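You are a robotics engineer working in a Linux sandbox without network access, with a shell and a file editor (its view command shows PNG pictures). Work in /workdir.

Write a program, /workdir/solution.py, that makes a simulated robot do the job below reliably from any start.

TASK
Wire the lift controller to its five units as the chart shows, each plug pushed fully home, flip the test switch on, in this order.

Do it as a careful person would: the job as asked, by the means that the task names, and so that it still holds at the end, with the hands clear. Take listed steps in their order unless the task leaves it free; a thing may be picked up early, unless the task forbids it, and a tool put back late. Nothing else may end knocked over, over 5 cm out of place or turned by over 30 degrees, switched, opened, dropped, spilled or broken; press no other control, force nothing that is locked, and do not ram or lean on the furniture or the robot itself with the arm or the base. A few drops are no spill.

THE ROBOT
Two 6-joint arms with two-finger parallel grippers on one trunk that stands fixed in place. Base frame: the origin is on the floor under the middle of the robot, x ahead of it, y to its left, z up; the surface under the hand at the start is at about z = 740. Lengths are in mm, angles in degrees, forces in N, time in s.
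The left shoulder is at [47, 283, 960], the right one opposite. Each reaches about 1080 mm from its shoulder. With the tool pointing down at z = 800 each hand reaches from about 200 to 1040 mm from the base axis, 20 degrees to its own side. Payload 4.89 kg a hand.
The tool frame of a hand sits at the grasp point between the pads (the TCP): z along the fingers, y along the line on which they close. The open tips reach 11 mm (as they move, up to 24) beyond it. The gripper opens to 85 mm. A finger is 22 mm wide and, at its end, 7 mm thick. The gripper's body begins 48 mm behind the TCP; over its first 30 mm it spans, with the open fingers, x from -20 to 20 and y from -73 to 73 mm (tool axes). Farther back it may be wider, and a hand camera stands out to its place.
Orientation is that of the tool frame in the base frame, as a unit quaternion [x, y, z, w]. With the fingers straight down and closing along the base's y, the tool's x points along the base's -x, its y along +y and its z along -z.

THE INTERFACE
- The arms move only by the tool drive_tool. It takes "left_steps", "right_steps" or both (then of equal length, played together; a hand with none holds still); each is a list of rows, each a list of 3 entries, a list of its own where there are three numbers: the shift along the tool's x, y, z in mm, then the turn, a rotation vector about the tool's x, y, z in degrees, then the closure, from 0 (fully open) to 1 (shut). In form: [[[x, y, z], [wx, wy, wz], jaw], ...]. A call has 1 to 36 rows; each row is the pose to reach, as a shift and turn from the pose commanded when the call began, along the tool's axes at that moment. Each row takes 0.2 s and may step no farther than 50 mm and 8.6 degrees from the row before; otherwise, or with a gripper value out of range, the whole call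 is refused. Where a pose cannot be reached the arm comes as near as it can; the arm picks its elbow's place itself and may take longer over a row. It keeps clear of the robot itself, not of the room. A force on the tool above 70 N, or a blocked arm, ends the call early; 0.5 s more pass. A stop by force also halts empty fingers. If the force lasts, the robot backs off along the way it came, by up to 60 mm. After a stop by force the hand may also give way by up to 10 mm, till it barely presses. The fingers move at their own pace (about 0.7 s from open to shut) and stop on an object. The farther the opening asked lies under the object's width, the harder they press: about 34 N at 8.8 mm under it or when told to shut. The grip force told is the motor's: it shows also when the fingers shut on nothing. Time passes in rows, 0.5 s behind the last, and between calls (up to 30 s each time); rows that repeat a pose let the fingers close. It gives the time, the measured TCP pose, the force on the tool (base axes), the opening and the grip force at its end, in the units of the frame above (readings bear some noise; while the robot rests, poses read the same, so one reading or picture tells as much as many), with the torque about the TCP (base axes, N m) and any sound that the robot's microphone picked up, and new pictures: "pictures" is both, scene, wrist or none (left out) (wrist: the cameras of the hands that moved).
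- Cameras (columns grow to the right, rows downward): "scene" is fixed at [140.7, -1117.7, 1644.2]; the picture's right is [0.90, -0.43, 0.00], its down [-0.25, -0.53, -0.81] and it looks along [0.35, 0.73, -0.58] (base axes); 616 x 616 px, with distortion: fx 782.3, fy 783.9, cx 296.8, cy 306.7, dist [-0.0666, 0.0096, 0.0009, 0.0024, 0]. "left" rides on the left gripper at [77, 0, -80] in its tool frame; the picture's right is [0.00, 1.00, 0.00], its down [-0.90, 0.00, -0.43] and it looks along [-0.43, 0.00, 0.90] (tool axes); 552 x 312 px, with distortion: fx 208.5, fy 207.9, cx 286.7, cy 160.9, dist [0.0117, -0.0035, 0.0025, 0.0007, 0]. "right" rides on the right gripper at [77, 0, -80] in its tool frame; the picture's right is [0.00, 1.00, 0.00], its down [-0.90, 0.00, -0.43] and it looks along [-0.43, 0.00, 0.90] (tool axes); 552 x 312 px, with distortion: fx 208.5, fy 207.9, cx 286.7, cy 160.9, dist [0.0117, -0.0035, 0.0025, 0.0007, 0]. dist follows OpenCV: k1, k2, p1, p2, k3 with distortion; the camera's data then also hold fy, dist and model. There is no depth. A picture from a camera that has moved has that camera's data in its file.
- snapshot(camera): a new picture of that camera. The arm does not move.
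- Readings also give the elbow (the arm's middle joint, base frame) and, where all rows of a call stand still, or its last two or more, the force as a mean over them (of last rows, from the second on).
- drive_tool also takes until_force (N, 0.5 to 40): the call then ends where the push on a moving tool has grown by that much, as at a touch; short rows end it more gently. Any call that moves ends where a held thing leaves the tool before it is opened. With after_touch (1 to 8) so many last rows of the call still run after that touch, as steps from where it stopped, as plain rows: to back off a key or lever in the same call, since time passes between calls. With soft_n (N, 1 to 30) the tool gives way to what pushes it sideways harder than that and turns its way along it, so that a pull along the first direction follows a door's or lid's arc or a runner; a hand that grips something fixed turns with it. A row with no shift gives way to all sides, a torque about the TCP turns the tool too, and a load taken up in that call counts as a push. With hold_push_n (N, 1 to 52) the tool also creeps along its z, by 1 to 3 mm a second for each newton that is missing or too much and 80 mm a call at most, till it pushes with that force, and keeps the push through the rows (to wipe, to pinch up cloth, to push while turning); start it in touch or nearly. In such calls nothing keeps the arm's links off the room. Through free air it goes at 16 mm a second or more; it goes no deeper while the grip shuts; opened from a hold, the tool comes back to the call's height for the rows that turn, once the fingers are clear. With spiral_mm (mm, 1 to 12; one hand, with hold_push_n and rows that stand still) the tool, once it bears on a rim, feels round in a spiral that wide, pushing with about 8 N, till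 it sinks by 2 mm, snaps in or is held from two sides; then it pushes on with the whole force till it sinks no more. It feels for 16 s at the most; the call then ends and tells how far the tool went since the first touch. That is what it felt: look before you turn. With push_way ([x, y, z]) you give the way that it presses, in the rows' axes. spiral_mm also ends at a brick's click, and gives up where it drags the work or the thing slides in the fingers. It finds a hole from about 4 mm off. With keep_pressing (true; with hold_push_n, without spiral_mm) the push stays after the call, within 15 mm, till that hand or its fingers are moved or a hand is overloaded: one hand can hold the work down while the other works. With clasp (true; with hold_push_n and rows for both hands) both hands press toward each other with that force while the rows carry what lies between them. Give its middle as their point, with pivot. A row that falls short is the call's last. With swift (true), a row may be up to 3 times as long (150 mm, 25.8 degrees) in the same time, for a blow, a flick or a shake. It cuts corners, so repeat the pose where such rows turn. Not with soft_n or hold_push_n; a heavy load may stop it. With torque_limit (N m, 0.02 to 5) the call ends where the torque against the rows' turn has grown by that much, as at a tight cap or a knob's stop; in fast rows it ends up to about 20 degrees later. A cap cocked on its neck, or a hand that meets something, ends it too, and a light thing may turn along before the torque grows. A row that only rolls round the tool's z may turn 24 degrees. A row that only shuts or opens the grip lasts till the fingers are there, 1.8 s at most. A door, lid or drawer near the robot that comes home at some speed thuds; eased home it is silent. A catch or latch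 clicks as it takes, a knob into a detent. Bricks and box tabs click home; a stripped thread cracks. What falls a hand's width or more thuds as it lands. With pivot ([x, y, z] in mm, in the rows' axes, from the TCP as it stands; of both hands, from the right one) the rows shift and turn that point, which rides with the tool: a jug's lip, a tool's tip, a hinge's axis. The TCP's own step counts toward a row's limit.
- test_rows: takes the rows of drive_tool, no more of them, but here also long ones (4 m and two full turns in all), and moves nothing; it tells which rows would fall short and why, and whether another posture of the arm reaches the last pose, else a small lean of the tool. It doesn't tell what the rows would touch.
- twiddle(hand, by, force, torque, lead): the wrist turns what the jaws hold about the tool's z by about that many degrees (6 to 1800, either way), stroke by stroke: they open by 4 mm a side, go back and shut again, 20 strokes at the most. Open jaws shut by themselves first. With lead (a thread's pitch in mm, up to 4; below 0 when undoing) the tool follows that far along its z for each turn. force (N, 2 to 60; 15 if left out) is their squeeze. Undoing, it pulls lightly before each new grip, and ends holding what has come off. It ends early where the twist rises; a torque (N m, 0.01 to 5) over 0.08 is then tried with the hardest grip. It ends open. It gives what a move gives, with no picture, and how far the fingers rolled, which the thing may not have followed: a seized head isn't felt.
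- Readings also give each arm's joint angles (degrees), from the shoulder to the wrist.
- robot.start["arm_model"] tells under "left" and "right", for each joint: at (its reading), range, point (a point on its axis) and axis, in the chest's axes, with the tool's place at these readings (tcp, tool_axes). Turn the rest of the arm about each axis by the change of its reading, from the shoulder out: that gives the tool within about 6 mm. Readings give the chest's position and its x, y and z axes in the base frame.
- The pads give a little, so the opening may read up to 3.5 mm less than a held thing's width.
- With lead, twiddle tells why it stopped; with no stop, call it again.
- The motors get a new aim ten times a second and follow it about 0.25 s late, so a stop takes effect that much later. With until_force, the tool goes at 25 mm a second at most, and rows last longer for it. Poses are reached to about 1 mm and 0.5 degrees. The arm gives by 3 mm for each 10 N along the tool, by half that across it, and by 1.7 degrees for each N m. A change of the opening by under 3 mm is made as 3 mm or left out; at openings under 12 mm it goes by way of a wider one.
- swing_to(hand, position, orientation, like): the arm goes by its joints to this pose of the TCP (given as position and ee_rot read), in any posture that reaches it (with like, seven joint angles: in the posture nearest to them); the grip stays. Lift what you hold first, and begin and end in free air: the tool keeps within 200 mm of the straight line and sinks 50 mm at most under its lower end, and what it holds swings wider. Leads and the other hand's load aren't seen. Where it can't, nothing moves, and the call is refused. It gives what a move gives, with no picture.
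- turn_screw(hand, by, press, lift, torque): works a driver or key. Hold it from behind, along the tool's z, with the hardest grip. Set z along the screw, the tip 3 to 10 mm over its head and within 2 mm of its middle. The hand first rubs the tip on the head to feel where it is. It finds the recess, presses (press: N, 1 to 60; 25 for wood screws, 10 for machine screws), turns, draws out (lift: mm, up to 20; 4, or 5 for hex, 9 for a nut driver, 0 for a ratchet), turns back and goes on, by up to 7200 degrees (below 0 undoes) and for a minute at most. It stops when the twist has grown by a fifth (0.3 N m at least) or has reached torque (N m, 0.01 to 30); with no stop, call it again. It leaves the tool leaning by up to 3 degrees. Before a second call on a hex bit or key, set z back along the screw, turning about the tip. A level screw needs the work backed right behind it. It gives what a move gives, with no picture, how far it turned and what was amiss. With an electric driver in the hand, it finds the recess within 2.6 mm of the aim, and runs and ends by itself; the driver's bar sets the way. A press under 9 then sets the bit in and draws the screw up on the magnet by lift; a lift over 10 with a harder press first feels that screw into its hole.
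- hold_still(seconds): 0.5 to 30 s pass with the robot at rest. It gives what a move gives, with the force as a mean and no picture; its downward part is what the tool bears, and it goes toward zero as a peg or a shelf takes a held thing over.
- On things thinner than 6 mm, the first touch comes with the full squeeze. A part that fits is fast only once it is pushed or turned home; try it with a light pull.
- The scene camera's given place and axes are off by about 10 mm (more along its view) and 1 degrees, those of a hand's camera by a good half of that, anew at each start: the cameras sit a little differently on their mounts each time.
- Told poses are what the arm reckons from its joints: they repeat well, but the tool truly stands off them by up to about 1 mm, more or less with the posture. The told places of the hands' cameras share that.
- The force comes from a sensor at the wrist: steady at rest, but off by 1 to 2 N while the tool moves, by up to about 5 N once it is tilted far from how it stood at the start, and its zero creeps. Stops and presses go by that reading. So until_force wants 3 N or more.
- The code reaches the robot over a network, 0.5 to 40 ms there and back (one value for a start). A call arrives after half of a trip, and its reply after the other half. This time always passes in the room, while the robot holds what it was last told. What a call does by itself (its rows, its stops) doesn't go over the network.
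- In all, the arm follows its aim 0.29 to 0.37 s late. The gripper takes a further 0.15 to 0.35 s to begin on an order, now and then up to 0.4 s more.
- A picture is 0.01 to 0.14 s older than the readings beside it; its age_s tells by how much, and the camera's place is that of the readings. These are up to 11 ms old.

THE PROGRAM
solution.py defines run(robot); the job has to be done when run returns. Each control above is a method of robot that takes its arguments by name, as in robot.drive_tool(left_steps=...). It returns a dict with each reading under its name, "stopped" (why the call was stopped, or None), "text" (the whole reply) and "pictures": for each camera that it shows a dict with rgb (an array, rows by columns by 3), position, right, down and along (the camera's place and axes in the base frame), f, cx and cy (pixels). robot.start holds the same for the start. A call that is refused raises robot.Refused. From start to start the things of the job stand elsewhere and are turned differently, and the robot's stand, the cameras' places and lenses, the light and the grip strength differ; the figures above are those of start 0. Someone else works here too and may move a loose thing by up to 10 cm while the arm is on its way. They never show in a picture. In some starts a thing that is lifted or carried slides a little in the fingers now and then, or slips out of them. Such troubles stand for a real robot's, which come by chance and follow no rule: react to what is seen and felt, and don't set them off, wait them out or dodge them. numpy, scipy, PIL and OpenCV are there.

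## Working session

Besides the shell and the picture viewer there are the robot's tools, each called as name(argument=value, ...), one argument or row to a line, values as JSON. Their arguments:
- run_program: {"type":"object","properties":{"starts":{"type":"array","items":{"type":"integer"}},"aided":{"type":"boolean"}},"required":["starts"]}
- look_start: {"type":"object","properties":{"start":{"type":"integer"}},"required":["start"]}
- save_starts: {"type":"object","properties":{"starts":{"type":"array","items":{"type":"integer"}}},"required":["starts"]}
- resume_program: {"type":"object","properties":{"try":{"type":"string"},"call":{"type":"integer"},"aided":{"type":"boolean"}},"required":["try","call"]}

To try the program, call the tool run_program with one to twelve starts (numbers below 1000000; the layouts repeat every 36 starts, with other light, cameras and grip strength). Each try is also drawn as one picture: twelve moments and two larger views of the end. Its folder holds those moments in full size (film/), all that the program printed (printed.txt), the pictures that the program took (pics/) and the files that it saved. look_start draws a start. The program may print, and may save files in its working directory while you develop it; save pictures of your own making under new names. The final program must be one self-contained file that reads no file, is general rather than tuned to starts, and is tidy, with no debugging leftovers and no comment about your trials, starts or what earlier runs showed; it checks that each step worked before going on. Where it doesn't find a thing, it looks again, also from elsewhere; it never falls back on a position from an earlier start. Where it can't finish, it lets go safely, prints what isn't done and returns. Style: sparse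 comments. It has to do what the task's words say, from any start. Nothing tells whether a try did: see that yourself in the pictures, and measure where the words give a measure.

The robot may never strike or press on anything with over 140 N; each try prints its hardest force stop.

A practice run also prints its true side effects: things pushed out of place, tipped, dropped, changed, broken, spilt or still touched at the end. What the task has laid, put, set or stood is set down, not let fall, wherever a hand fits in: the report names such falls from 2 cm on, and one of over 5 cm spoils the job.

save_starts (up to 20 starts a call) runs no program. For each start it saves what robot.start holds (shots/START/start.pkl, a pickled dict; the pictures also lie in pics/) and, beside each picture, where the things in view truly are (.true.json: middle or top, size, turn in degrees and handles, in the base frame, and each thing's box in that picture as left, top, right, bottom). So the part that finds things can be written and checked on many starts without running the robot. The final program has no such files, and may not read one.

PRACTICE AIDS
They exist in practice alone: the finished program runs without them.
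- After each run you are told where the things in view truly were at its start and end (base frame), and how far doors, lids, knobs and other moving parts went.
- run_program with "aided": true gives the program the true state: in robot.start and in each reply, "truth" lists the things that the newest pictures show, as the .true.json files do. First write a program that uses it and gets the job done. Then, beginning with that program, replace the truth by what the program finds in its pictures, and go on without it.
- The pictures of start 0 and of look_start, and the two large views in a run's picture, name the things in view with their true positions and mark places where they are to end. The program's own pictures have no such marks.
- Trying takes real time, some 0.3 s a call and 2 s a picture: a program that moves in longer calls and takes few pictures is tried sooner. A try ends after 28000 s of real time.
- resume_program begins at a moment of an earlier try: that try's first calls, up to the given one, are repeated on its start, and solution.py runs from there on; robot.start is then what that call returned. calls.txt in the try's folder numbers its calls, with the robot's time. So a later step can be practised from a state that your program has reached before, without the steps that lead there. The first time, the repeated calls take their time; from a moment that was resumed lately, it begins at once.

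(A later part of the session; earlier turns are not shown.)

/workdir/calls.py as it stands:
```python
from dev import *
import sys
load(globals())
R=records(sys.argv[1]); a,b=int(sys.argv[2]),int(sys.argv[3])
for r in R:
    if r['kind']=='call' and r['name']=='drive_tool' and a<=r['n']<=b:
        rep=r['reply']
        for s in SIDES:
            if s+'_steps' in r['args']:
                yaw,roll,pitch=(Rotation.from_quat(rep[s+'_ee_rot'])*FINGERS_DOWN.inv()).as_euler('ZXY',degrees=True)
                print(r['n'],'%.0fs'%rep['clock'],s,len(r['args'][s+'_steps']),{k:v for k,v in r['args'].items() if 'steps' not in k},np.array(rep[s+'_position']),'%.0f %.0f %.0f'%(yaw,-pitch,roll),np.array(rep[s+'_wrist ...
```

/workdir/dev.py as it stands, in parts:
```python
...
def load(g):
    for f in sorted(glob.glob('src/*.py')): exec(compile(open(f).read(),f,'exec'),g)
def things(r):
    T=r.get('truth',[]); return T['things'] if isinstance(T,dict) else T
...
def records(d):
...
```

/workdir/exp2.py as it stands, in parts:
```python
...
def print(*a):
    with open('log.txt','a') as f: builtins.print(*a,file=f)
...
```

```bash
cd /workdir && sed -n '1,14p;400,432p;515,545p' runs/018_start28/log.txt | cut -c1-260; python3 calls.py runs/018_start28 329 343; cat devhook.py
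```

```text
[5 13s] sockets [[ 815.67  445.58  785.03]
 [ 815.44  315.72  785.01]
 [ 815.28  190.72  784.97]
 [ 815.2   145.73  785.01]
 [ 815.16  100.76  785.03]
 [ 815.07   55.79  785.04]
 [ 815.06   10.81  785.05]
 [ 814.91  -94.26  784.97]
 [ 814.94 -184.48  784.97]
 [ 814.56 -274.71  785.01]]
[8 28s] chart [('purple', 'JOYSTICK'), ('blue', 'TILT'), ('orange', 'BEACON'), ('red', 'STOP'), ('green', 'HORN')]
[10 32s] survey 
      red [563.19 278.73 747.5 ] 87 s=1.61 
      red [ 539.1  -295.48  747.5 ] -93 s=1.55 
[322 727s] === doing port 1 purple left plug
[324 731s] close-up [(array([700.84, 219.76, 747.5 ]), 12, np.float64(1.54))]
[324 731s]   clutter purple [700.84 219.76 747.5 ] 0.0 0.0 91.5
[327 735s] lowered 0.66 [-0.34  0.   18.05] 5.95 [12.28  3.2  -0.23]
[328 737s] gripped 14.8 42.7
[328 737s] in hand 0.6
[329 743s] carried True 14.8 [ 0.   0.2 -0.6]
[329 743s] in hand 0.6
[335 752s] pressed port 1 -3.3:-0 1.0:0 5.2:0 6.8:7 6.9:13 7.2:17 [-16.9   0.9   5.7]
[338 764s]    >> ['the left tool went since the first touch: [3.5, -0.5, 3.2]', 'stopped in row 3 (left hand): it sank and bears again, or is held from two sides; the commanded pose is now the measured one']
[338 764s] ! spiral 7.24 [10.88  0.23  1.63]
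[339 764s] seated? port 1 -7.8 True
[342 770s] seated? port 1 None False
[344 774s] survey 
      purple [772.7  186.86 747.5 ] 30 s=1.54
[344 774s]   clutter purple [772.7  186.86 747.5 ] 0.0 0.14 91.5
[344 774s]   option port 1 purple 2.83 left firm=True 0.63 [ 29.54   3.   -13.  ] 22
[344 774s] === doing port 1 purple left plug
[346 778s] close-up [(array([773.25, 189.81, 747.5 ]), 23, np.float64(1.43))]
[346 778s]   clutter purple [773.25 189.81 747.5 ] 0.0 0.0 91.5
[349 783s] lowered -0.13 [-0.87  0.   20.46] 3.54 [22.56  3.03 -8.91]
[350 784s] gripped 14.8 42.8
[350 784s] in hand 0.8
[351 789s] carried True 14.8 [-0.2  0.3 -0.1]
[351 789s] in hand 0.4
[357 797s] pressed port 1 -3.6:0 1.0:0 5.1:1 6.8:7 6.9:13 7.0:16 [-16.4   0.3   6.3]
[360 809s]    >> ['the left tool went since the first touch: [1.8, 0.9, 2.1]', 'stopped in row 3 (left hand): it sank and bears again, or is held from two sides; the commanded pose is now the measured one']
[360 809s] ! spiral 7.0 [10.57  0.63  1.95]
[361 810s] seated? port 1 -7.6 True
[362 812s] lay down [584.51  63.41 768.38] [-75.07   3.03   0.  ]
[364 825s] carried True 14.8 [0.  0.5 0. ]
[371 840s] survey 
      purple [584.33  66.91 747.5 ] -71 s=1.56
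[481 1106s] ! spiral 6.89 [ 9.96 -0.87  2.23]
[482 1107s] seated? port 1 -7.6 True
[485 1112s] seated? port 1 None False
[487 1116s] survey 
      purple [775.2  186.45 747.5 ] 31 s=1.49
[487 1116s]   clutter purple [775.2  186.45 747.5 ] 0.0 0.0 91.5
[487 1116s]   option port 1 purple 6.33 left firm=True 0.55 [31.24  3.   -9.  ] 28.0
[487 1116s] === doing port 1 purple left plug
[489 1120s] close-up [(array([775.28, 189.45, 747.5 ]), 25, np.float64(1.38))]
[489 1120s]   clutter purple [775.28 189.45 747.5 ] 0.0 0.0 91.5
[492 1124s] lowered 0.67 [-0.88  0.   21.33] 2.67 [25.28  2.9  -9.12]
[493 1126s] gripped 14.8 42.3
[493 1126s] in hand -0.2
[494 1130s] carried True 14.8 [-0.2  0.6  0. ]
[494 1130s] in hand 0.4
[501 1140s] pressed port 1 -2.2:0 0.9:1 4.7:2 6.7:9 7.2:12 7.5:15 8.0:19 [-18.7  -0.3   1.5]
[506 1146s]    >> ['heard: snap']
[507 1147s] pressed port 1 8.0:7 8.0:10 8.0:17 8.7:21 snap 11.3:21 11.4:23 [-23.3  -0.3   2.2]
[511 1154s] seated? port 1 -0.2 True
[511 1154s] === doing inspection
[512 1156s] seated? STOP -0.8 True
[513 1158s] seated? TILT -0.0 True
[515 1161s] seated? HORN -0.0 True
[517 1166s] seated? port 5 0.2 True
[518 1168s] seated? port 4 -0.6 True
[519 1169s] seated? port 3 -0.4 True
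[520 1171s] seated? port 2 -0.4 True
[521 1172s] seated? port 1 -0.4 True
[522 1174s] seated? BEACON -1.0 True
[523 1176s] seated? JOYSTICK -2.6 True
[524 1179s] pointer (np.float64(0.9659090638160706), 44.9221960642722)
329 743s left 9 {'until_force': 7} [756.3 191.  839.3] 0 3 -0 [ 0.1 -0.5 -0.4] 14.8 
330 746s left 5 {'until_force': 7} [778.3 191.3 802.4] -0 3 0 [ 0.2 -0.8  0.3] 14.8 
331 747s left 3 {} [782.6 191.  802.5] -0 3 0 [ 0.1 -0.4 -0.1] 14.8 
332 748s left 3 {} [786.8 191.  802.9] -0 3 0 [ 0.1 -0.4 -0.2] 14.8 
333 749s left 3 {} [788.4 190.4 804.1] -0 3 0 [-6.5 -0.9  3. ] 14.8 
334 750s left 3 {} [788.6 190.4 804.1] -0 3 0 [-12.8  -1.8   4.4] 14.8 
335 752s left 3 {} [789.  190.2 804.3] -0 3 0 [-16.8   0.2   5.9] 14.8 
336 753s left 2 {} [788.9 190.2 804.1] -0 3 0 [-7.3 -0.7  3.3] 14.8 
337 754s left 2 {} [780.1 191.7 801.8] -0 3 0 [ 0.8 -0.3 -0.1] 14.8 
338 764s left 3 {'hold_push_n': 14, 'spiral_mm': 6, 'push_way': [-0.9983088281743464, 0.004521074775298418, 0.057957255559934216]} [789.5 191.  804.6] -1 1 -1 [-2.1 -0.7  0.8] 14.8 stopped in row 3 (left hand): it sank and bears again, or is held from two sides; the commanded pose is now the measured one
339 764s left 2 {} [783.  191.3 804.3] -1 1 -1 [ 0.4 -0.3  0.3] 14.8 
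340 766s left 1 {} [783.  191.3 804.5] -1 1 -1 [ 0.5 -0.2  0. ] 28.3 
341 768s left 4 {'until_force': 6} [782.6 191.5 852.3] -1 1 -1 [-0.3 -0.2  0.2] 28.3 
342 770s left 1 {} [782.6 191.5 852.3] -1 1 -1 [-0.2 -0.3  0. ] 66.3 
343 772s left 8 {} [ 710.3  390.3 1014.3] -0 -5 0 [-0.6  0.2  0.5] 28.3 
import builtins, pickle, time
def dbg(*a):
    with open('log.txt','a') as f: builtins.print(f'[{DEV.n} {DEV.clock:.0f}s]',*[np.round(x,2) if isinstance(x,(np.ndarray,float,np.floating)) else x for x in a],file=f)
def keep(tag,**kw):
    with open('rec.pkl','ab') as f: pickle.dump(dict(kind='note',tag=tag,n=DEV.n,**kw),f)
class DEV:
    n=0; clock=0.0; truth=None
    def __init__(s,robot):
        s.robot=robot; s.start=robot.start; s.Refused=robot.Refused; s.rec('start',{},robot.start); np.set_printoptions(precision=2,suppress=True,linewidth=200)
    def rec(s,name,kw,r):
        d=dict(r)
        if r.get('pictures'):
            d['pictures']={c:dict(p,rgb=cv2.imencode('.png',np.asarray(p['rgb']))[1]) for c,p in r['pictures'].items()}
            DEV.truth=r.get('truth')
        DEV.clock=r.get('clock',DEV.clock)
        with open('rec.pkl','ab') as f: pickle.dump(dict(kind='call',name=name,n=DEV.n,args=kw,reply=d),f)
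        extra=[l[:150] for l in r['text'].split('\n') if not l.startswith(('left_','right_','chest','clock','right joints','left joints','taken','stops so far'))]
        if extra and not all('changed by as much' in l for l in extra): dbg('   >>',extra)
    def __getattr__(s,name):
        def f(**kw):
            r=getattr(s.robot,name)(**kw)
            if name not in ('snapshot','test_rows'): DEV.n+=1
            s.rec(name,kw,r); return r
        return f
```

```bash
cd /workdir && cat src/60_plan.py
```

```text
# ---------------------------------------------------------------- planning grasps and moves

FINGER_TIP = 24.0
CORD_LENGTH = 540.0
FIRM_BITE = 2.6
WORK_GAP, WIDE_GAP = 28.0, 66.0
PITCHES = (3, 8, 13, 18)
TRAVEL_Z = TABLE_Z + 115.0
CARRY_Z = SOCKET_Z + 52.0


def hand_outline(gap):
    """Points on the skin of a hand, in its tool frame; the first twelve ring its fingertips."""
    half = gap / 2
    sections = np.array([(-200, 45, 45), (-98, 38, 42), (-80, 20, 66 + gap / 12), (-70, 20, 66 + gap / 12),
                         (-22, 20, half + 31), (-15, 11, half + 14), (FINGER_TIP - 6, 11, half + 13),
                         (FINGER_TIP, 11, half + 7)])
    ring = np.array([(x, y) for x in (-1, 1) for y in (-1, -0.5, 0, 0.5, 1)] + [(0, -1), (0, 1)])
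    levels = [FINGER_TIP, FINGER_TIP - 6, 0, -15, -22, -32, -42, -52, -62, -70, -80, -98, -125, -160, -200]
    points = [(*(ring * [np.interp(z, sections[:, 0], sections[:, k]) for k in (1, 2)]).T, np.full(len(ring), z))
              for z in levels]
    housings = [(x, y, z) for x in (-55, 65, 100) for y in (-21, 21) for z in (-80, -120)]
    return np.vstack([np.array(p).T for p in points] + [housings])


def on_table(point, yaw, pitch, roll, gap, spare=0.3):
    """The pose with the fingers round a point and their tips just off the table."""
    pose = Pose(point, yaw, pitch, roll)
    sink = pose.world(hand_outline(gap)[:12])[:, 2].min() - TABLE_Z - spare
    return pose.shifted(pose.axes[:, 2] * sink / -pose.axes[2, 2])


def on_knob(pivot, yaw, pitch):
    """The pose with the fingers round the bar of the test switch, whose top is at `pivot`."""
    lowest = 8 * np.cos(np.radians(pitch)) + 11 * np.sin(np.radians(pitch))
    return Pose.placing([0, 0, FINGER_TIP - 8], pivot + (lowest - 16) * UP, yaw, pitch)


def beyond(value, low, high):
    return np.maximum(np.maximum(low - value, value - high), 0)


class Socket:
    def __init__(self, name, colour, point):
        self.name, self.colour, self.point = name, colour, point
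        self.filled = False
        self.short_by = None
        self.blocked = self.inspected = self.snapped = self.pushed_hard = False
        self.failures = 0


class Hold:
    """Where a plug sits in a hand: its middle in the tool frame, and the hand's pitch that levels it."""

    def __init__(self, middle, pitch):
        self.middle, self.pitch = np.array([middle[0], 0.0, middle[2]]), float(pitch)
        self.axis = np.array([-np.cos(np.radians(pitch)), 0.0, np.sin(np.radians(pitch))])

    def pose(self, middle, yaw):
        return Pose.placing(self.middle, middle, yaw, self.pitch)

    def bite(self):
        """How far the fingertips reach past the plug's axis."""
        return FINGER_TIP - self.middle[2]


class Grasp:
    """A way to take a plug (`firm` if it is good enough to plug in with) or a cord (to be drawn through `route`)."""

    def __init__(self, side, pose, gap, cost, firm=False, route=None):
        self.side, self.pose, self.gap, self.cost, self.firm, self.route = side, pose, gap, cost, firm, route


class Planner:
    """Chooses grasps, places and routes that keep clear of the units and of the seated plugs."""

    def __init__(self, rig, station, sockets):
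        self.rig, self.station, self.panel, self.sockets = rig, station, station.panel, sockets
        self.chance = np.random.default_rng(0)
        self.home_costs = {}
        self.edge = 0.0

    def seated_boxes(self):
        return [(self.panel.along(s.point) - 9, self.panel.along(s.point) + 9, TAIL - COLLAR - 8, 0,
                 s.point[2] + PLUG_RADIUS) for s in self.sockets if s.filled]

    def clearance(self, pose, outline):
        return float(self.station.clearance(pose.world(outline), self.seated_boxes()).min())

    def yaw(self, axis):
        return self.panel.yaw + wrap(bearing(axis) - self.panel.yaw)

    def arm_cost(self, side, poses):
        """Infinite out of reach; else it grows as the hand crosses to the other side."""
        if min(self.rig.reach[side].margin(p.shifted(lift * UP)) for p in poses for lift in (0, 60)) < 6:
            return np.inf
        return float(np.mean([p.position[1] for p in poses])) * (-1 if side == "left" else 1) / 600

    def home_cost(self, side, socket, pitch):
        """Infinite if an arm cannot push a plug home at that pitch, with room for the plug to slide in the fingers."""
        key = (side, socket.name, pitch)
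        if key not in self.home_costs:
            pose = Pose.placing([0, 0, FINGER_TIP - 6], socket.point - (COLLAR - 3) * self.panel.way, self.panel.yaw, pitch)
            room = self.station.clearance(pose.world(hand_outline(WORK_GAP))).min()
            self.home_costs[key] = self.arm_cost(side, [pose]) if room > 2.5 else np.inf
        return self.home_costs[key]

    def at_socket(self, socket):
        """The hand and the Hold best suited to a plug that is in a socket."""
        side, pitch = min(itertools.product(SIDES, PITCHES), key=lambda o: self.home_cost(o[0], socket, o[1]) + o[1] / 100)
        return side, Hold([0, 0, FINGER_TIP - 7], pitch)

    def at_switch(self, pivot, yaws):
        """The hand, and the least pitch, that turn the test switch with room to spare in the joints."""
        def ease(option):
            side, pitch = option
            poses = [on_knob(pivot, yaw, pitch).shifted(lift * UP) for yaw in yaws for lift in (0, 60)]
            return min(20, *(self.rig.reach[side].margin(p) for p in poses)) - pitch / 5
        return max(itertools.product(SIDES[::-1], (0, 12, 24, 35)), key=ease)

    def anchor(self, colour):
        """The socket that holds one end of a lead, if any does."""
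        return next((s.point for s in self.sockets if s.colour == colour and s.filled), None)

    def clutter(self, layout, plug, others):
        """How much of a plug's barrel other leads cover, and what lies where the fingertips would land."""
        across = np.cross(UP, plug.axis)
        sight = max(layout.sights, key=lambda s: unit(s.view.position - plug.middle)[2])
        foreign = np.max([s for c, s in sight.shares.items() if c != plug.colour], axis=0)
        top = grid(plug.middle + PLUG_RADIUS * UP, plug.axis, across, np.arange(-13, 11, 2), (-2, 2))
        covered = (sight.view.sample(top, foreign) > 0.3).mean()
        landing = grid(plug.middle, plug.axis, across, np.arange(-14, 11, 4), (-21, -17, -13, 13, 17, 21))
        cords = (layout.room(plug.colour, landing) < 2.0).mean()
        bodies = [o.at(np.arange(-BARREL, TIP, 4)) for o in others if np.linalg.norm(o.middle - plug.middle) > 8]
        gaps = [np.linalg.norm((b[:, None, None] - landing)[..., :2], axis=-1).min() for b in bodies]
        return covered, cords, min(gaps, default=99.0) - PLUG_RADIUS

    def plug_grasp(self, layout, plug, socket, others, sides=SIDES):
        """The best way to take a lying plug, or None."""
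        covered, cords, plug_room = self.clutter(layout, plug, others)
        dbg("  clutter", plug.colour, plug.middle, covered, cords, plug_room)  # DEV
        if (covered > 0.1 or plug_room < -2) and socket.failures < 4:
            return None
        base = 2.5 * min(cords, 0.3) + (0.6 if plug_room < 3 else 0) + 3 * covered
        yaw, options = self.yaw(plug.axis), []
        for pitch, roll, gap in itertools.product(PITCHES, (0, 5, -5, 9, -9, 13, -13, 18, -18), (WORK_GAP, 22)):
            pose = on_table(plug.at(-1.0), yaw, pitch, roll, gap)
            bite = FINGER_TIP - pose.local(plug.at(-1.0))[2]
            cost = base + (7 - bite) / 7 + 0.15 * (gap < WORK_GAP) * (1 if cords == 0 and plug_room > 3 else -1)
            if bite > 0.7:
                options.append((cost, pose, gap, bite))
        best = None
        for cost, pose, gap, bite in sorted(options, key=lambda o: o[0]):
            if best and best.cost < cost - 0.5:
                break
            room = self.clearance(pose, hand_outline(gap))
            for side in sides if room > 2 else ():
                home = self.home_cost(side, socket, pose.pitch) if bite > FIRM_BITE else np.inf
                total = cost + max(7 - room, 0) / 12 + min(home / 2, 1.5)
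                if best is None or total - 0.5 < best.cost:
                    total += self.arm_cost(side, [pose]) / 2
                    if total < (best.cost if best else np.inf):
                        best = Grasp(side, pose, gap, total, np.isfinite(home))
        return best

    def spot_cost(self, layout, colour, middles, axes):
        """How bad places are for a plug to be picked up from."""
        depth, along = self.panel.depth(middles), self.panel.along(middles) - self.station.middle
        cost = beyond(depth, -245, -115) / 20 + beyond(along, -400, 380) / 40
        cost += beyond(axes @ self.panel.way, -0.4, 1) * 2
        body = middles[:, None] + np.array([-25, -8, 8, 25])[:, None] * axes[:, None]
        cost += np.clip(28 - layout.room(colour, body), 0, None).max(1) / 9
        cost += 1 - layout.value(layout.bare | layout.masks[colour], body).mean(1)
        anchor = self.anchor(colour)
        if anchor is not None:
            cost += beyond(np.linalg.norm(middles - anchor, axis=1), 0, CORD_LENGTH - 70) / 15
        return cost + self.doubt(colour) * self.chance.random(len(cost))

    def doubt(self, colour):
        """Failures make the choices vary, so that a bad one is not repeated."""
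        return min(0.3 * sum(s.failures for s in self.sockets if s.colour == colour), 2.0)

    def clear_spot(self, layout, colour, side, hold, near, far):
        """The hand's pose for laying a held plug down, with its lead stretched out from `far`."""
        spots = grid(self.panel.at(0, self.panel.along(near), LYING_Z + 0.5), self.panel.way, self.panel.left,
                     np.arange(-230, -95, 10), np.arange(-300, 301, 10)).reshape(-1, 3)
        axes = np.sign((spots - far) @ self.panel.left)[:, None] * self.panel.left * 0.966 + 0.259 * self.panel.way
        cost = self.spot_cost(layout, colour, spots, axes) + np.linalg.norm(spots - near, axis=1) / 200
        cost += beyond(np.linalg.norm(spots - far, axis=1), 380, 600) / 100 + np.abs(spots[:, 1]) / 1000
        poses = [hold.pose(spots[k], self.yaw(axes[k])) for k in np.argsort(cost)[:80]]
        return next((p for p in poses if np.isfinite(self.arm_cost(side, [p]))), poses[0])

    def cord_grasps(self, layout, colour, path, plugs):
        """Places along a cord where the fingers can close on it, best alone: (index, Grasp)."""
        aloft = 3 if self.anchor(colour) is None else 24
        for k in range(4, len(path) - aloft, 2):
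            point, tangent = path[k] * [1, 1, 0] + (TABLE_Z + CORD_RADIUS) * UP, unit(path[k - 3] - path[k + 3])
            shown = layout.value(layout.shares[colour], path[k - 2:k + 3])
            if (shown.mean() < 0.3 or self.panel.depth(point) < self.edge + 28
                    or any(np.linalg.norm(p.at(np.array([-15.0, 20.0])) - point, axis=1).min() < 28 for p in plugs)):
                continue

            def room(offsets):
                return layout.room(colour, grid(point, tangent, np.cross(UP, tangent), (-11, 0, 11), offsets)).min()
            alone = room((-14, -7, 0, 7, 14))
            gap = next((g for g in (20, 32) if room(np.outer((-1, 1), (g / 2 + 1, g / 2 + 5)).ravel()) >= 3), None)
            if gap is None:
                continue
            cost = max(10 - alone, 0) / 10 + 3 * (alone < 3 or shown.min() < 0.25) + k / 20
            yaw = self.yaw(tangent if tangent @ self.panel.way > -0.2 else -tangent)
            for roll in (0, 7, -7):
                pose = on_table(point, yaw, 0, roll, gap, spare=0.0)
                if self.clearance(pose, hand_outline(gap)) > 3:
                    yield k, Grasp(None, pose, gap, cost + abs(roll) / 12 + self.doubt(colour) * self.chance.random())
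                    break

    def cord_route(self, pose, goal):
        """Poses that lift a cord over the others on its way to `goal`."""
        high = (CARRY_Z - TABLE_Z - FINGER_TIP) * UP
        route = [pose.toward(goal, 0.25).shifted(high), pose.toward(goal, 0.8).shifted(high), goal.shifted(25 * UP)]
        if min(self.clearance(p, hand_outline(6)) for p in steps_through([pose.shifted(20 * UP)] + route, 10)) < 3:
            return self.route(pose, route[-1], 6, CARRY_Z)
        return route

    def tows(self, layout, colour, path, plugs):
        """Pulls on a cord that bring the plug at the start of `path` out into the open: (cost, Grasp, goal)."""
        shifts = np.array([r * heading(a) for r in (50, 80, 120, 160, 210) for a in range(0, 360, 15)])
        anchor = self.anchor(colour)
        for k, grasp in self.cord_grasps(layout, colour, path, plugs):
            goals, length = path[k] + shifts, 5.0 * k
            pull = goals - path[0]
            span = np.linalg.norm(pull, axis=1)
            axes = -pull / np.maximum(span, 1)[:, None]
            tails = goals + axes * length
            cost = self.spot_cost(layout, colour, tails - TAIL * axes, axes) + beyond(span - length, 40, 999) / 5
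            cost += np.linalg.norm(shifts, axis=1) / 200 + beyond(self.panel.depth(goals), -270, -95) / 5
            cost += beyond(self.panel.along(goals) - self.station.middle, -470, 450) / 10
            cost += np.clip(15 - layout.room(colour, goals), 0, None) / 20
            rest = np.linalg.norm(goals - (path[-1] if anchor is None else anchor), axis=1) - (CORD_LENGTH - length)
            cost += np.maximum(rest, 0) / 100 if anchor is None else np.maximum(rest + 30, 0) / 5
            best = int(np.argmin(cost))
            turn = np.clip(wrap(bearing(axes[best]) - bearing(path[0] - path[k])), -70, 70)
            yaw = self.panel.yaw + np.clip(grasp.pose.yaw + turn - self.panel.yaw, -130, 130)
            yield cost[best], grasp, on_table(goals[best], yaw, 0, 0, 20, 1.5)

    def reels(self, layout, colour, path, plugs):
        """The like for a plug that hangs over the table's edge: its cord goes back in and along the row."""
        anchor = self.anchor(colour)
        for (_, grasp), sign in itertools.product(self.cord_grasps(layout, colour, path, plugs), (1, -1)):
            along = self.panel.along(grasp.pose.position if anchor is None else anchor) + 170 * sign
            goal = on_table(self.panel.at(-125, along, TABLE_Z), self.panel.yaw + 60 * sign, 0, 0, 20, 1.5)
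            yield abs(along - self.station.middle) / 500 - layout.room(colour, goal.position[None])[0] / 100, grasp, goal

    def tow(self, layout, colour, path, plugs, hanging):
        """The best pull on a cord, or None."""
        options = (self.reels if hanging else self.tows)(layout, colour, path, plugs)
        for cost, grasp, goal in sorted(options, key=lambda o: o[0] + o[1].cost):
            pose, route = grasp.pose, self.cord_route(grasp.pose, goal)
            if hanging:
                along = self.panel.along(goal.position) - 150 * np.sign(goal.yaw - self.panel.yaw)
                route[:-1] = [Pose(self.panel.at(-80, along, TABLE_Z + 270), pose.toward(goal, 0.4).yaw)]
            reach, side = min((self.arm_cost(s, [pose, *route[-2:]]), s) for s in SIDES)
            if np.isfinite(reach) and self.clearance(goal, hand_outline(grasp.gap)) > 3:
                return Grasp(side, pose, grasp.gap, cost + grasp.cost, route=route)
        return None

    def route(self, start, goal, gap, floor):
        """Poses that lead up, across and down: no lower than `floor`, and as low as the units allow."""
        outline = hand_outline(gap)
        for height in np.arange(floor, TABLE_Z + 320, 15):
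            ends = [p.shifted(max(height - p.position[2], 0) * UP) for p in (start, goal)]
            if all(self.clearance(p, outline) > 10 for p in ends[:1] + steps_through(ends, 20, 10)):
                break
        return [p for p, q in zip(ends, (start, goal)) if p.position[2] > q.position[2] + 1] + [goal]
```

```bash
cd /workdir && cat > t28.py <<'E'
from dev import *
import sys
load(globals())
R=records(sys.argv[1]); col=sys.argv[2]; a,b=int(sys.argv[3]),int(sys.argv[4])
for r in R:
    if r['kind']=='call' and r['reply'].get('pictures') and a<=r['n']<=b:
        for t in things(r['reply']):
            if t['name'].startswith(col) and 'plug' in t['name'] and abs(t['centre'][1]-float(sys.argv[5]))<15 and t['centre'][2]>770:
                print(r['n'],{k:v for k,v in t.items() if k not in('box',)})
    if r['kind']=='call' and r['n']==0:
        for t in things(r['reply']):
            if 'plug' not in t['name']: print({k:v for k,v in t.items() if k not in('box',)})
E
python3 t28.py runs/018_start28 purple 320 530 190 | cut -c1-400; python3 t28.py runs/018_start28 green 200 310 10 | grep plug | cut -c1-400
```

```text
{'name': 'red lead', 'centre': [551.0, -9.0, 743.0], 'corners': [[540.0, -279.0, 747.0], [561.0, 261.0, 747.0], [561.0, 261.0, 747.0], [540.0, -279.0, 747.0]], 'top_z': 747.0}
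{'name': 'blue lead', 'centre': [600.0, 84.0, 743.0], 'corners': [[608.0, -186.0, 747.0], [608.0, -186.0, 747.0], [591.0, 354.0, 747.0], [591.0, 354.0, 747.0]], 'top_z': 747.0}
{'name': 'green lead', 'centre': [678.0, 28.0, 743.0], 'corners': [[701.0, -238.0, 747.0], [701.0, -238.0, 747.0], [678.0, 297.0, 747.0], [678.0, 297.0, 747.0]], 'top_z': 747.0}
{'name': 'orange lead', 'centre': [767.0, 38.0, 743.0], 'corners': [[765.0, -232.0, 747.0], [765.0, -232.0, 747.0], [767.0, 308.0, 747.0], [767.0, 308.0, 747.0]], 'top_z': 747.0}
{'name': 'purple lead', 'centre': [728.0, 113.0, 745.0], 'corners': [[682.0, -151.0, 747.0], [731.0, 382.0, 747.0], [731.0, 382.0, 747.0], [682.0, -151.0, 747.0]], 'top_z': 748.0}
{'name': 'test switch', 'centre': [865.0, 25.0, 833.0], 'handles': [[865.0, 25.0, 840.0]], 'moves': 'turns', 'axis': [0.0, 0.0, -1.0], 'pivot': [865.0, 25.0, 822.0], 'now': 0.0, 'shut_open': [0.0, 90.0]}
329 {'name': 'purple plug', 'centre': [760.0, 191.0, 824.0], 'size': [15.0, 15.0, 52.0], 'yaw': -84.0, 'tilt': 80, 'foot_top_z': [810.0, 839.0]}
339 {'name': 'purple plug', 'centre': [786.0, 191.0, 789.0], 'size': [15.0, 15.0, 52.0], 'yaw': -85.0, 'tilt': 80, 'foot_top_z': [774.0, 804.0]}
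351 {'name': 'purple plug', 'centre': [760.0, 191.0, 824.0], 'size': [15.0, 15.0, 52.0], 'yaw': -85.0, 'tilt': 80, 'foot_top_z': [810.0, 839.0]}
361 {'name': 'purple plug', 'centre': [786.0, 191.0, 790.0], 'size': [15.0, 15.0, 52.0], 'yaw': -86.0, 'tilt': 78, 'foot_top_z': [775.0, 805.0]}
378 {'name': 'purple plug', 'centre': [761.0, 191.0, 825.0], 'size': [15.0, 15.0, 52.0], 'yaw': -83.0, 'tilt': 79, 'foot_top_z': [810.0, 840.0]}
388 {'name': 'purple plug', 'centre': [786.0, 191.0, 790.0], 'size': [15.0, 15.0, 52.0], 'yaw': -84.0, 'tilt': 77, 'foot_top_z': [775.0, 806.0]}
400 {'name': 'purple plug', 'centre': [761.0, 191.0, 824.0], 'size': [15.0, 15.0, 52.0], 'yaw': -85.0, 'tilt': 80, 'foot_top_z': [809.0, 838.0]}
410 {'name': 'purple plug', 'centre': [786.0, 191.0, 789.0], 'size': [15.0, 15.0, 52.0], 'yaw': -86.0, 'tilt': 80, 'foot_top_z': [775.0, 804.0]}
426 {'name': 'purple plug', 'centre': [760.0, 191.0, 824.0], 'size': [15.0, 15.0, 52.0], 'yaw': -81.0, 'tilt': 78, 'foot_top_z': [809.0, 840.0]}
435 {'name': 'purple plug', 'centre': [786.0, 191.0, 791.0], 'size': [15.0, 15.0, 52.0], 'yaw': -80.0, 'tilt': 75, 'foot_top_z': [774.0, 808.0]}
446 {'name': 'purple plug', 'centre': [760.0, 191.0, 826.0], 'size': [15.0, 15.0, 52.0], 'yaw': -85.0, 'tilt': 79, 'foot_top_z': [811.0, 840.0]}
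456 {'name': 'purple plug', 'centre': [786.0, 190.0, 790.0], 'size': [15.0, 15.0, 52.0], 'yaw': -85.0, 'tilt': 78, 'foot_top_z': [775.0, 805.0]}
472 {'name': 'purple plug', 'centre': [761.0, 191.0, 823.0], 'size': [15.0, 15.0, 52.0], 'yaw': -82.0, 'tilt': 78, 'foot_top_z': [808.0, 839.0]}
482 {'name': 'purple plug', 'centre': [786.0, 190.0, 790.0], 'size': [15.0, 15.0, 52.0], 'yaw': -82.0, 'tilt': 78, 'foot_top_z': [775.0, 806.0]}
494 {'name': 'purple plug', 'centre': [760.0, 190.0, 823.0], 'size': [15.0, 15.0, 52.0], 'yaw': -86.0, 'tilt': 82, 'foot_top_z': [810.0, 837.0]}
511 {'name': 'purple plug', 'centre': [798.0, 190.0, 786.0], 'size': [15.0, 15.0, 52.0], 'yaw': -88.0, 'tilt': 88, 'foot_top_z': [775.0, 797.0]}
512 {'name': 'purple plug', 'centre': [798.0, 190.0, 786.0], 'size': [15.0, 15.0, 52.0], 'yaw': -88.0, 'tilt': 88, 'foot_top_z': [775.0, 797.0]}
513 {'name': 'purple plug', 'centre': [798.0, 190.0, 786.0], 'size': [15.0, 15.0, 52.0], 'yaw': -88.0, 'tilt': 88, 'foot_top_z': [775.0, 797.0]}
515 {'name': 'purple plug', 'centre': [798.0, 190.0, 786.0], 'size': [15.0, 15.0, 52.0], 'yaw': -88.0, 'tilt': 88, 'foot_top_z': [775.0, 797.0]}
517 {'name': 'purple plug', 'centre': [798.0, 190.0, 786.0], 'size': [15.0, 15.0, 52.0], 'yaw': -88.0, 'tilt': 88, 'foot_top_z': [775.0, 797.0]}
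518 {'name': 'purple plug', 'centre': [798.0, 190.0, 786.0], 'size': [15.0, 15.0, 52.0], 'yaw': -88.0, 'tilt': 88, 'foot_top_z': [775.0, 797.0]}
519 {'name': 'purple plug', 'centre': [798.0, 190.0, 786.0], 'size': [15.0, 15.0, 52.0], 'yaw': -88.0, 'tilt': 88, 'foot_top_z': [775.0, 797.0]}
520 {'name': 'purple plug', 'centre': [798.0, 190.0, 786.0], 'size': [15.0, 15.0, 52.0], 'yaw': -88.0, 'tilt': 88, 'foot_top_z': [775.0, 797.0]}
521 {'name': 'purple plug', 'centre': [798.0, 190.0, 786.0], 'size': [15.0, 15.0, 52.0], 'yaw': -88.0, 'tilt': 88, 'foot_top_z': [775.0, 797.0]}
522 {'name': 'purple plug', 'centre': [798.0, 190.0, 786.0], 'size': [15.0, 15.0, 52.0], 'yaw': -88.0, 'tilt': 88, 'foot_top_z': [775.0, 797.0]}
523 {'name': 'purple plug', 'centre': [798.0, 190.0, 786.0], 'size': [15.0, 15.0, 52.0], 'yaw': -88.0, 'tilt': 88, 'foot_top_z': [775.0, 797.0]}
524 {'name': 'purple plug', 'centre': [798.0, 190.0, 786.0], 'size': [15.0, 15.0, 52.0], 'yaw': -88.0, 'tilt': 88, 'foot_top_z': [775.0, 797.0]}
206 {'name': 'green plug', 'centre': [763.0, 11.0, 823.0], 'size': [15.0, 15.0, 52.0], 'yaw': 80.0, 'tilt': 80, 'foot_top_z': [808.0, 837.0]}
216 {'name': 'green plug', 'centre': [786.0, 11.0, 790.0], 'size': [15.0, 15.0, 52.0], 'yaw': 77.0, 'tilt': 79, 'foot_top_z': [774.0, 805.0]}
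288 {'name': 'green plug', 'centre': [763.0, 11.0, 822.0], 'size': [15.0, 15.0, 52.0], 'yaw': 90.0, 'tilt': 90, 'foot_top_z': [811.0, 832.0]}
306 {'name': 'green plug', 'centre': [799.0, 10.0, 785.0], 'size': [15.0, 15.0, 52.0], 'yaw': 90.0, 'tilt': 90, 'foot_top_z': [775.0, 795.0]}
308 {'name': 'green plug', 'centre': [799.0, 10.0, 785.0], 'size': [15.0, 15.0, 52.0], 'yaw': 90.0, 'tilt': 90, 'foot_top_z': [775.0, 795.0]}
308 {'name': 'green plug', 'centre': [799.0, 10.0, 785.0], 'size': [15.0, 15.0, 52.0], 'yaw': 90.0, 'tilt': 90, 'foot_top_z': [775.0, 795.0]}
310 {'name': 'green plug', 'centre': [799.0, 10.0, 785.0], 'size': [15.0, 15.0, 52.0], 'yaw': 90.0, 'tilt': 90, 'foot_top_z': [775.0, 795.0]}
```

```bash
cd /workdir && cat src/40_leads.py; cat pics2.py
```

```text
# ---------------------------------------------------------------- plugs and cords

# A plug along its axis, from the middle of its coloured barrel toward the pin.
PLUG_RADIUS = 7.5
CORD_RADIUS = 2.4
TAIL, BARREL, COLLAR, TIP = -20.5, 10.7, 21.7, 31.7
PIN = TIP - COLLAR
LYING_Z = TABLE_Z + PLUG_RADIUS


class Plug:
    def __init__(self, colour, middle, axis, score=1.0):
        self.colour, self.score = colour, score
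        self.middle, self.axis = np.array(middle, float), unit(np.array(axis, float))

    def at(self, along):
        return self.middle + np.multiply.outer(along, self.axis)


def draw_plug(view, middle, axis, corner, size):
    """How much of each pixel of a window the coloured part of a plug covers."""
    fine = 4
    side = unit(np.cross(UP, axis))
    turns = np.linspace(0, 2 * np.pi, 24, endpoint=False)[:, None]
    circle = np.cos(turns) * side + np.sin(turns) * np.cross(axis, side)
    parts = [(TAIL - 12, CORD_RADIUS, TAIL, CORD_RADIUS, 1), (TAIL, 2.9, -BARREL, 4.6, 1),
             (-BARREL, PLUG_RADIUS, BARREL, PLUG_RADIUS, 1)]
    ahead = (view.position - middle) @ axis
    if ahead > BARREL:
        parts.append((BARREL, PLUG_RADIUS - 0.3, COLLAR, PLUG_RADIUS - 0.3, 0))
    rims = np.array([[middle + s * axis + r * circle for s, r in (p[:2], p[2:4])] for p in parts])
    pixels = ((view.project(rims) - corner + 0.5) * fine - 0.5) * 16
    canvas = np.zeros((size[1] * fine, size[0] * fine), np.uint8)
    for part, outline in zip(parts, pixels):
        hull = cv2.convexHull(np.round(outline.reshape(-1, 2)).astype(np.int32))
        cv2.fillConvexPoly(canvas, hull, 255 * part[4], cv2.LINE_8, 4)
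    return cv2.GaussianBlur(cv2.resize(canvas, tuple(size), interpolation=cv2.INTER_AREA) / 255.0, (0, 0), 0.7)


def fit_plug(sights, colour, pose_of, spread, starts=None):
    """Fit pose_of(x) -> (middle, axis) to pictures; x is 0 give or take `spread`. Gives x and the overlap."""
    spread = np.array(spread, float)
    middle, axis = pose_of(0 * spread)
    windows = []
    for sight in sights:
        view = sight.view
        pad = 21 * view.focal[0] / np.linalg.norm(middle - view.position)
        ends = view.project([middle + TAIL * axis, middle + COLLAR * axis])
        low = np.maximum(np.floor(ends.min(0) - pad), 0).astype(int)
        high = np.minimum(np.ceil(ends.max(0) + pad), view.rgb.shape[1::-1]).astype(int)
        if (high - low).min() < 8:
            continue
        window = np.s_[low[1]:high[1], low[0]:high[0]]
        foreign = np.max([s[window] for c, s in sight.shares.items() if c != colour], axis=0)
        weight = (1 - cv2.dilate(foreign, np.ones((3, 3), np.uint8))) * ~sight.hidden[window]
        windows.append((view, low, high - low, sight.shares[colour][window], weight))
    if not windows:
        return 0 * spread, 0.0

    def near(x):
        masks = []
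        for view, low, size, _, weight in windows:
            middle, axis = pose_of(x)
            reach = 12.5 * view.focal[0] / np.linalg.norm(middle - view.position)
            a, b = view.project([middle + (TAIL + 5) * axis, middle + BARREL * axis]) - low
            pixels = np.stack(np.meshgrid(np.arange(size[0]), np.arange(size[1])), -1) - a
            t = np.clip(pixels @ (b - a) / max((b - a) @ (b - a), 1e-6), 0, 1)
            masks.append(weight * (np.linalg.norm(pixels - t[..., None] * (b - a), axis=-1) < reach))
        return masks

    def errors(x, masks, blur):
        out = [x / spread * 0.5]
        for (view, low, size, seen, _), mask in zip(windows, masks):
            miss = (draw_plug(view, *pose_of(x), low, size) - seen) * mask
            out.append((cv2.GaussianBlur(miss, (0, 0), blur) if blur else miss).ravel())
        return np.concatenate(out)

    def overlap(x):
        both = either = 0.0
        for (view, low, size, seen, _), mask in zip(windows, near(x)):
            drawn = draw_plug(view, *pose_of(x), low, size)
            both += (np.minimum(drawn, seen) * mask).sum()
            either += (np.maximum(drawn, seen) * mask).sum()
        return both / max(either, 20.0)

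    x = max(np.array(starts, float), key=overlap) if starts is not None else 0 * spread
    probes = np.diag(np.minimum(spread / 8, 1.0))
    for blur in (2.0, 2.0, 1.0, 1.0, 0, 0, 0):
        masks = near(x)
        slope = np.array([(errors(x + h, masks, blur) - errors(x - h, masks, blur)) / (2 * h.sum()) for h in probes]).T
        x = x - np.clip(np.linalg.lstsq(slope, errors(x, masks, blur), rcond=None)[0], -spread, spread)
    return x, overlap(x)


def barrel_end(view, wood, plug):
    """How far ahead of its expected place a plug's coloured barrel meets the collar; None if that does not show."""
    step = 0.2
    facing = view.position - plug.middle
    facing = unit(facing - plug.axis * (facing @ plug.axis))
    turns = np.radians([-36, -18, 0, 18, 36])[:, None]
    skin = PLUG_RADIUS * (np.cos(turns) * facing + np.sin(turns) * np.cross(plug.axis, facing))
    marks = np.arange(-16, 14, step)
    rgb = view.sample(plug.at(BARREL + marks)[:, None] + skin).mean(1) / neutral_grey(wood)
    own = np.exp(np.insert(np.array(LEAD_COLOURS[plug.colour]) - NEUTRAL, 1, 0))
    amount = rgb @ unit(own - own.mean())
    share = amount / (rgb.mean(1) + 0.1)
    fall = -ndimage.gaussian_filter1d(amount, 0.6 / step, order=1)
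    before, after = (ndimage.uniform_filter1d(share, 25, origin=o) for o in (12, -12))
    fall *= (before > 0.22) & (after < 0.62 * before) & (np.abs(marks + 1) < 12)
    return float(marks[np.argmax(fall)]) if fall.max() > 0 else None


def shows_plug(view, wood, plug):
    """Whether the rear of a plug's barrel and its tail show in their colour."""
    across = np.cross(UP, plug.axis)
    share = lead_shares(view.rgb, wood)[plug.colour]
    parts = (((-10, -8, -6), (-4, -2, 0, 2, 4)), ((-20, -18, -16, -14, -12), (0,)))
    return all(view.sample(grid(plug.middle, plug.axis, across, *part), share).mean() > 0.45 for part in parts)


class Sight:
    """A view with its pixels sorted into lead colours, bare table, and hidden."""

    def __init__(self, view, wood, station, seated=()):
        self.view = view
        rgb = cv2.GaussianBlur(view.rgb, (0, 0), 0.55)
        self.hidden = station.hidden(view, seated)
        self.shares = {c: s * ~self.hidden for c, s in lead_shares(rgb, wood).items()}
        tint = chroma(rgb, wood)
        woody = (np.linalg.norm(tint, axis=2) < 0.2) & (rgb[..., 0] > 0.35 * wood[0])
        self.bare = (woody & ~self.hidden).astype(np.float32)
        self.metal = np.clip(1.6 - np.linalg.norm(tint - NEUTRAL, axis=2) / 0.19, 0, 1).astype(np.float32)

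    def lying_plugs(self, colour, points):
        """Plugs of a colour on the table, within a grid of points 2 mm apart."""
        own = self.view.sample(points, self.shares[colour])
        disc = cv2.getStructuringElement(cv2.MORPH_ELLIPSE, (7, 7)).astype(np.float32)
        blobs = peaks(cv2.filter2D(own, -1, disc / disc.sum()), 0.48, 9)[:8]
        if not blobs:
            return []
        foreign = np.max([s for c, s in self.shares.items() if c != colour], axis=0)
        layers = np.dstack([self.shares[colour], foreign, self.metal])
        zones = [[(s, t) for s in along for t in across] for along, across in (
            ((-8, -4, 0, 4, 8), (-5, 0, 5)), ((-14, -18, -23, -28, -33), (0,)), ((17, 20, 25), (-4, 0, 4)),
            ((-20, -25, -30), (-8, 8)), ((-6, 0, 6), (-12, 12)))]
        cuts = np.cumsum([len(z) for z in zones])[:-1]
        spots = np.concatenate(zones).astype(float)
        axes = np.array([heading(a) for a in range(0, 360, 8)])
        shape = spots[None, :, :1] * axes[:, None] + spots[None, :, 1:] * np.cross(UP, axes)[:, None]
        shifts = np.array([(a, b, 0.0) for a in range(-6, 7, 2) for b in range(-6, 7, 2)])
        found = []
        for r, c in blobs:
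            seen = self.view.sample((points[r, c] + shifts[:, None, None] + shape).reshape(-1, len(spots), 3), layers)
            barrel, tail, collar, neck, flank = np.split(seen, cuts, axis=1)
            filled = [np.minimum(z[..., 0] + 0.6 * z[..., 1], 1).mean(1) for z in (barrel, tail)]
            score = (filled[0] + 0.4 * filled[1] + 0.4 * collar[:, :6, 2].mean(1) - 0.8 * collar[..., 0].reshape(-1, 3, 3).max(2).mean(1)
                     - 0.4 * neck[..., 0].mean(1) - 0.4 * flank[..., 0].mean(1))
            k = int(np.argmax(score))
            if score[k] > 0.85 and barrel[k, :, 0].mean() > 0.5:
                found.append(Plug(colour, points[r, c] + shifts[k // len(axes)], axes[k % len(axes)], score[k]))
        return found

    def refine(self, plug, others=()):
        """A lying plug's pose, fitted to this picture and any others."""
        def pose_of(x):
            return plug.middle + [x[0], x[1], 0], heading(bearing(plug.axis) + x[2])
        x, overlap = fit_plug([self, *others], plug.colour, pose_of, (5, 5, 15))
        return Plug(plug.colour, *pose_of(x), score=overlap)


class Layout:
    """The table from above, put together from one or more sights."""
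    STEP = 2.0

    def __init__(self, sights, panel, depths, alongs):
        self.sights, self.panel = sights, panel
        self.depths, self.alongs = np.arange(*depths, self.STEP), np.arange(*alongs, self.STEP)
        self.points = grid(panel.at(0, 0, TABLE_Z + 4), panel.way, panel.left, self.depths, self.alongs)
        self.bare = np.max([s.view.sample(self.points, s.bare) for s in sights], axis=0) > 0.5
        self.table = self.table_top()
        self.edge = self.depths[np.argmax(self.bare.mean(1) > 0.3)]
        self.shares = {c: np.max([s.view.sample(self.points, s.shares[c]) for s in sights], axis=0) * self.table
                       for c in LEAD_COLOURS}
        self.masks = {c: self.without_specks(s > 0.35) for c, s in self.shares.items()}
        self.distances = {}

    def table_top(self):
        """The outline round the large stretches of wood, and a little more."""
        labels, _ = ndimage.label(cv2.erode(self.bare.astype(np.uint8), np.ones((5, 5), np.uint8)))
        sizes = np.bincount(labels.ravel())
        cells = np.argwhere((labels > 0) & (sizes[labels] > 0.15 * sizes[1:].max(initial=0)))
        mask = np.zeros(labels.shape, np.uint8)
        if len(cells):
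            cv2.fillConvexPoly(mask, cv2.convexHull(cells[:, ::-1].astype(np.int32)), 1)
        return cv2.dilate(mask, np.ones((13, 13), np.uint8)) > 0

    @staticmethod
    def without_specks(mask):
        labels, _ = ndimage.label(mask, np.ones((3, 3)))
        return mask & (np.bincount(labels.ravel())[labels] >= 8)

    def cells(self, points):
        return np.stack([(self.panel.depth(points) - self.depths[0]) / self.STEP,
                         (self.panel.along(points) - self.alongs[0]) / self.STEP])

    def value(self, image, points):
        return ndimage.map_coordinates(image.astype(np.float32, copy=False), self.cells(np.asarray(points)),
                                       order=1, mode="nearest")

    def room(self, colour, points):
        """Distance of points from the leads of other colours."""
        if colour not in self.distances:
            foreign = np.any([m for c, m in self.masks.items() if c != colour], axis=0)
            cells = cv2.distanceTransform((~foreign).astype(np.uint8), cv2.DIST_L2, 5)
            self.distances[colour] = cells.clip(0, 100) * self.STEP
        return self.value(self.distances[colour], points)

    def plugs(self, colour, floor=0.68):
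        """The lying plugs of a colour, best first."""
        found = []
        for sight in self.sights:
            for plug in sight.lying_plugs(colour, self.points + (LYING_Z - TABLE_Z - 4) * UP):
                slant = unit(sight.view.position - plug.middle)[2]
                if self.value(self.table, plug.middle[None])[0] > 0.5:
                    found.append((plug.score + 0.5 * slant, plug, sight))
        kept = []
        for _, plug, sight in sorted(found, key=lambda f: -f[0]):
            if all(np.linalg.norm(plug.middle - k.middle) > 14 for k in kept):
                likeness, plug = plug.score, sight.refine(plug)
                plug.score *= likeness
                if plug.score > floor and all(np.linalg.norm(plug.middle - k.middle) > 12 for k in kept):
                    kept.append(plug)
        return sorted(kept, key=lambda p: -p.score)

    def longest_piece(self, colour):
        """A point on the largest visible piece of a lead."""
        labels, _ = ndimage.label(self.masks[colour], np.ones((3, 3)))
        return self.points[labels == np.argmax(np.bincount(labels.ravel())[1:]) + 1][0]

    def trace(self, colour, start, goal=None):
        """The cord's course from a point on it to `goal`, else to its farthest visible end: points 5 mm apart."""
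        own = self.shares[colour] * self.masks[colour]
        near = cv2.dilate(self.masks[colour].astype(np.uint8), np.ones((9, 9), np.uint8)) > 0
        covered = np.any([m for c, m in self.masks.items() if c != colour], axis=0)
        cost = np.where(covered, 4.0, np.where(self.bare, 25.0, 9.0))
        cost = np.minimum(cost, 1 / np.maximum(cv2.GaussianBlur(own, (0, 0), 0.8), 1e-3))
        usable = near | ~self.bare | covered
        ends = [start] if goal is None else [start, goal]
        ends = [tuple(np.clip(np.round(self.cells(e)).astype(int), 0, np.array(own.shape) - 1)) for e in ends]
        for r, c in ends:
            usable[max(r - 15, 0):r + 16, max(c - 15, 0):c + 16] = True
        usable &= ndimage.distance_transform_edt(~near) < 45
        for end in ends:
            usable[end] = True
        rows, cols = np.nonzero(usable)
        index = np.full((own.shape[0] + 2, own.shape[1] + 2), -1)
        index[rows + 1, cols + 1] = np.arange(len(rows))
        links = []
        for dr, dc in ((0, 1), (1, 0), (1, 1), (1, -1)):
            other = index[rows + 1 + dr, cols + 1 + dc]
            a, b = np.nonzero(other >= 0)[0], other[other >= 0]
            links.append((a, b, np.hypot(dr, dc) * (cost[rows[a], cols[a]] + cost[rows[b], cols[b]]) / 2))
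        a, b, weight = (np.concatenate(v) for v in zip(*links))
        nodes = [index[r + 1, c + 1] for r, c in ends]
        graph = coo_matrix((weight, (a, b)), shape=(len(rows), len(rows))).tocsr()
        far, before = dijkstra(graph, directed=False, indices=nodes[0], return_predecessors=True)
        node = nodes[-1]
        if goal is None or not np.isfinite(far[node]):
            node = int(np.argmax(np.where((own[rows, cols] > 0.5) & (far < 900), far, -1)))
        path = [node]
        while before[path[-1]] >= 0:
            path.append(before[path[-1]])
        path = self.points[rows[path[::-1]], cols[path[::-1]]]
        return evenly(ndimage.gaussian_filter1d(path, 2.0, axis=0, mode="nearest"), 5.0)


def evenly(path, step):
    run = np.concatenate([[0], np.cumsum(np.linalg.norm(np.diff(path, axis=0), axis=1))])
    marks = np.arange(0, run[-1] + 1e-6, step)
    return np.stack([np.interp(marks, run, path[:, k]) for k in range(3)], 1)


from dev import *
import sys
ims=[];lab=[];C={}
for a in sys.argv[2:]:
    st,ns=a.split(':'); R=C.setdefault(st,None) or records(f'runs/{sys.argv[1]}_start{st}'); C[st]=R
    for n in ns.split(','):
        side={'l':'left','r':'right'}.get(n[-1]); n=int(n.rstrip('lr'))
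        for r in snaps(R):
            if r['n']==n:
                for s,p in r['reply']['pictures'].items():
                    if side in(None,s): ims.append(np.ascontiguousarray(p['rgb'][::-1,::-1,::-1])); lab.append(f"{st}:{n} {s}")
cv2.imwrite('tmp/a.png',montage(ims,3,1,lab)); print(len(ims))
```

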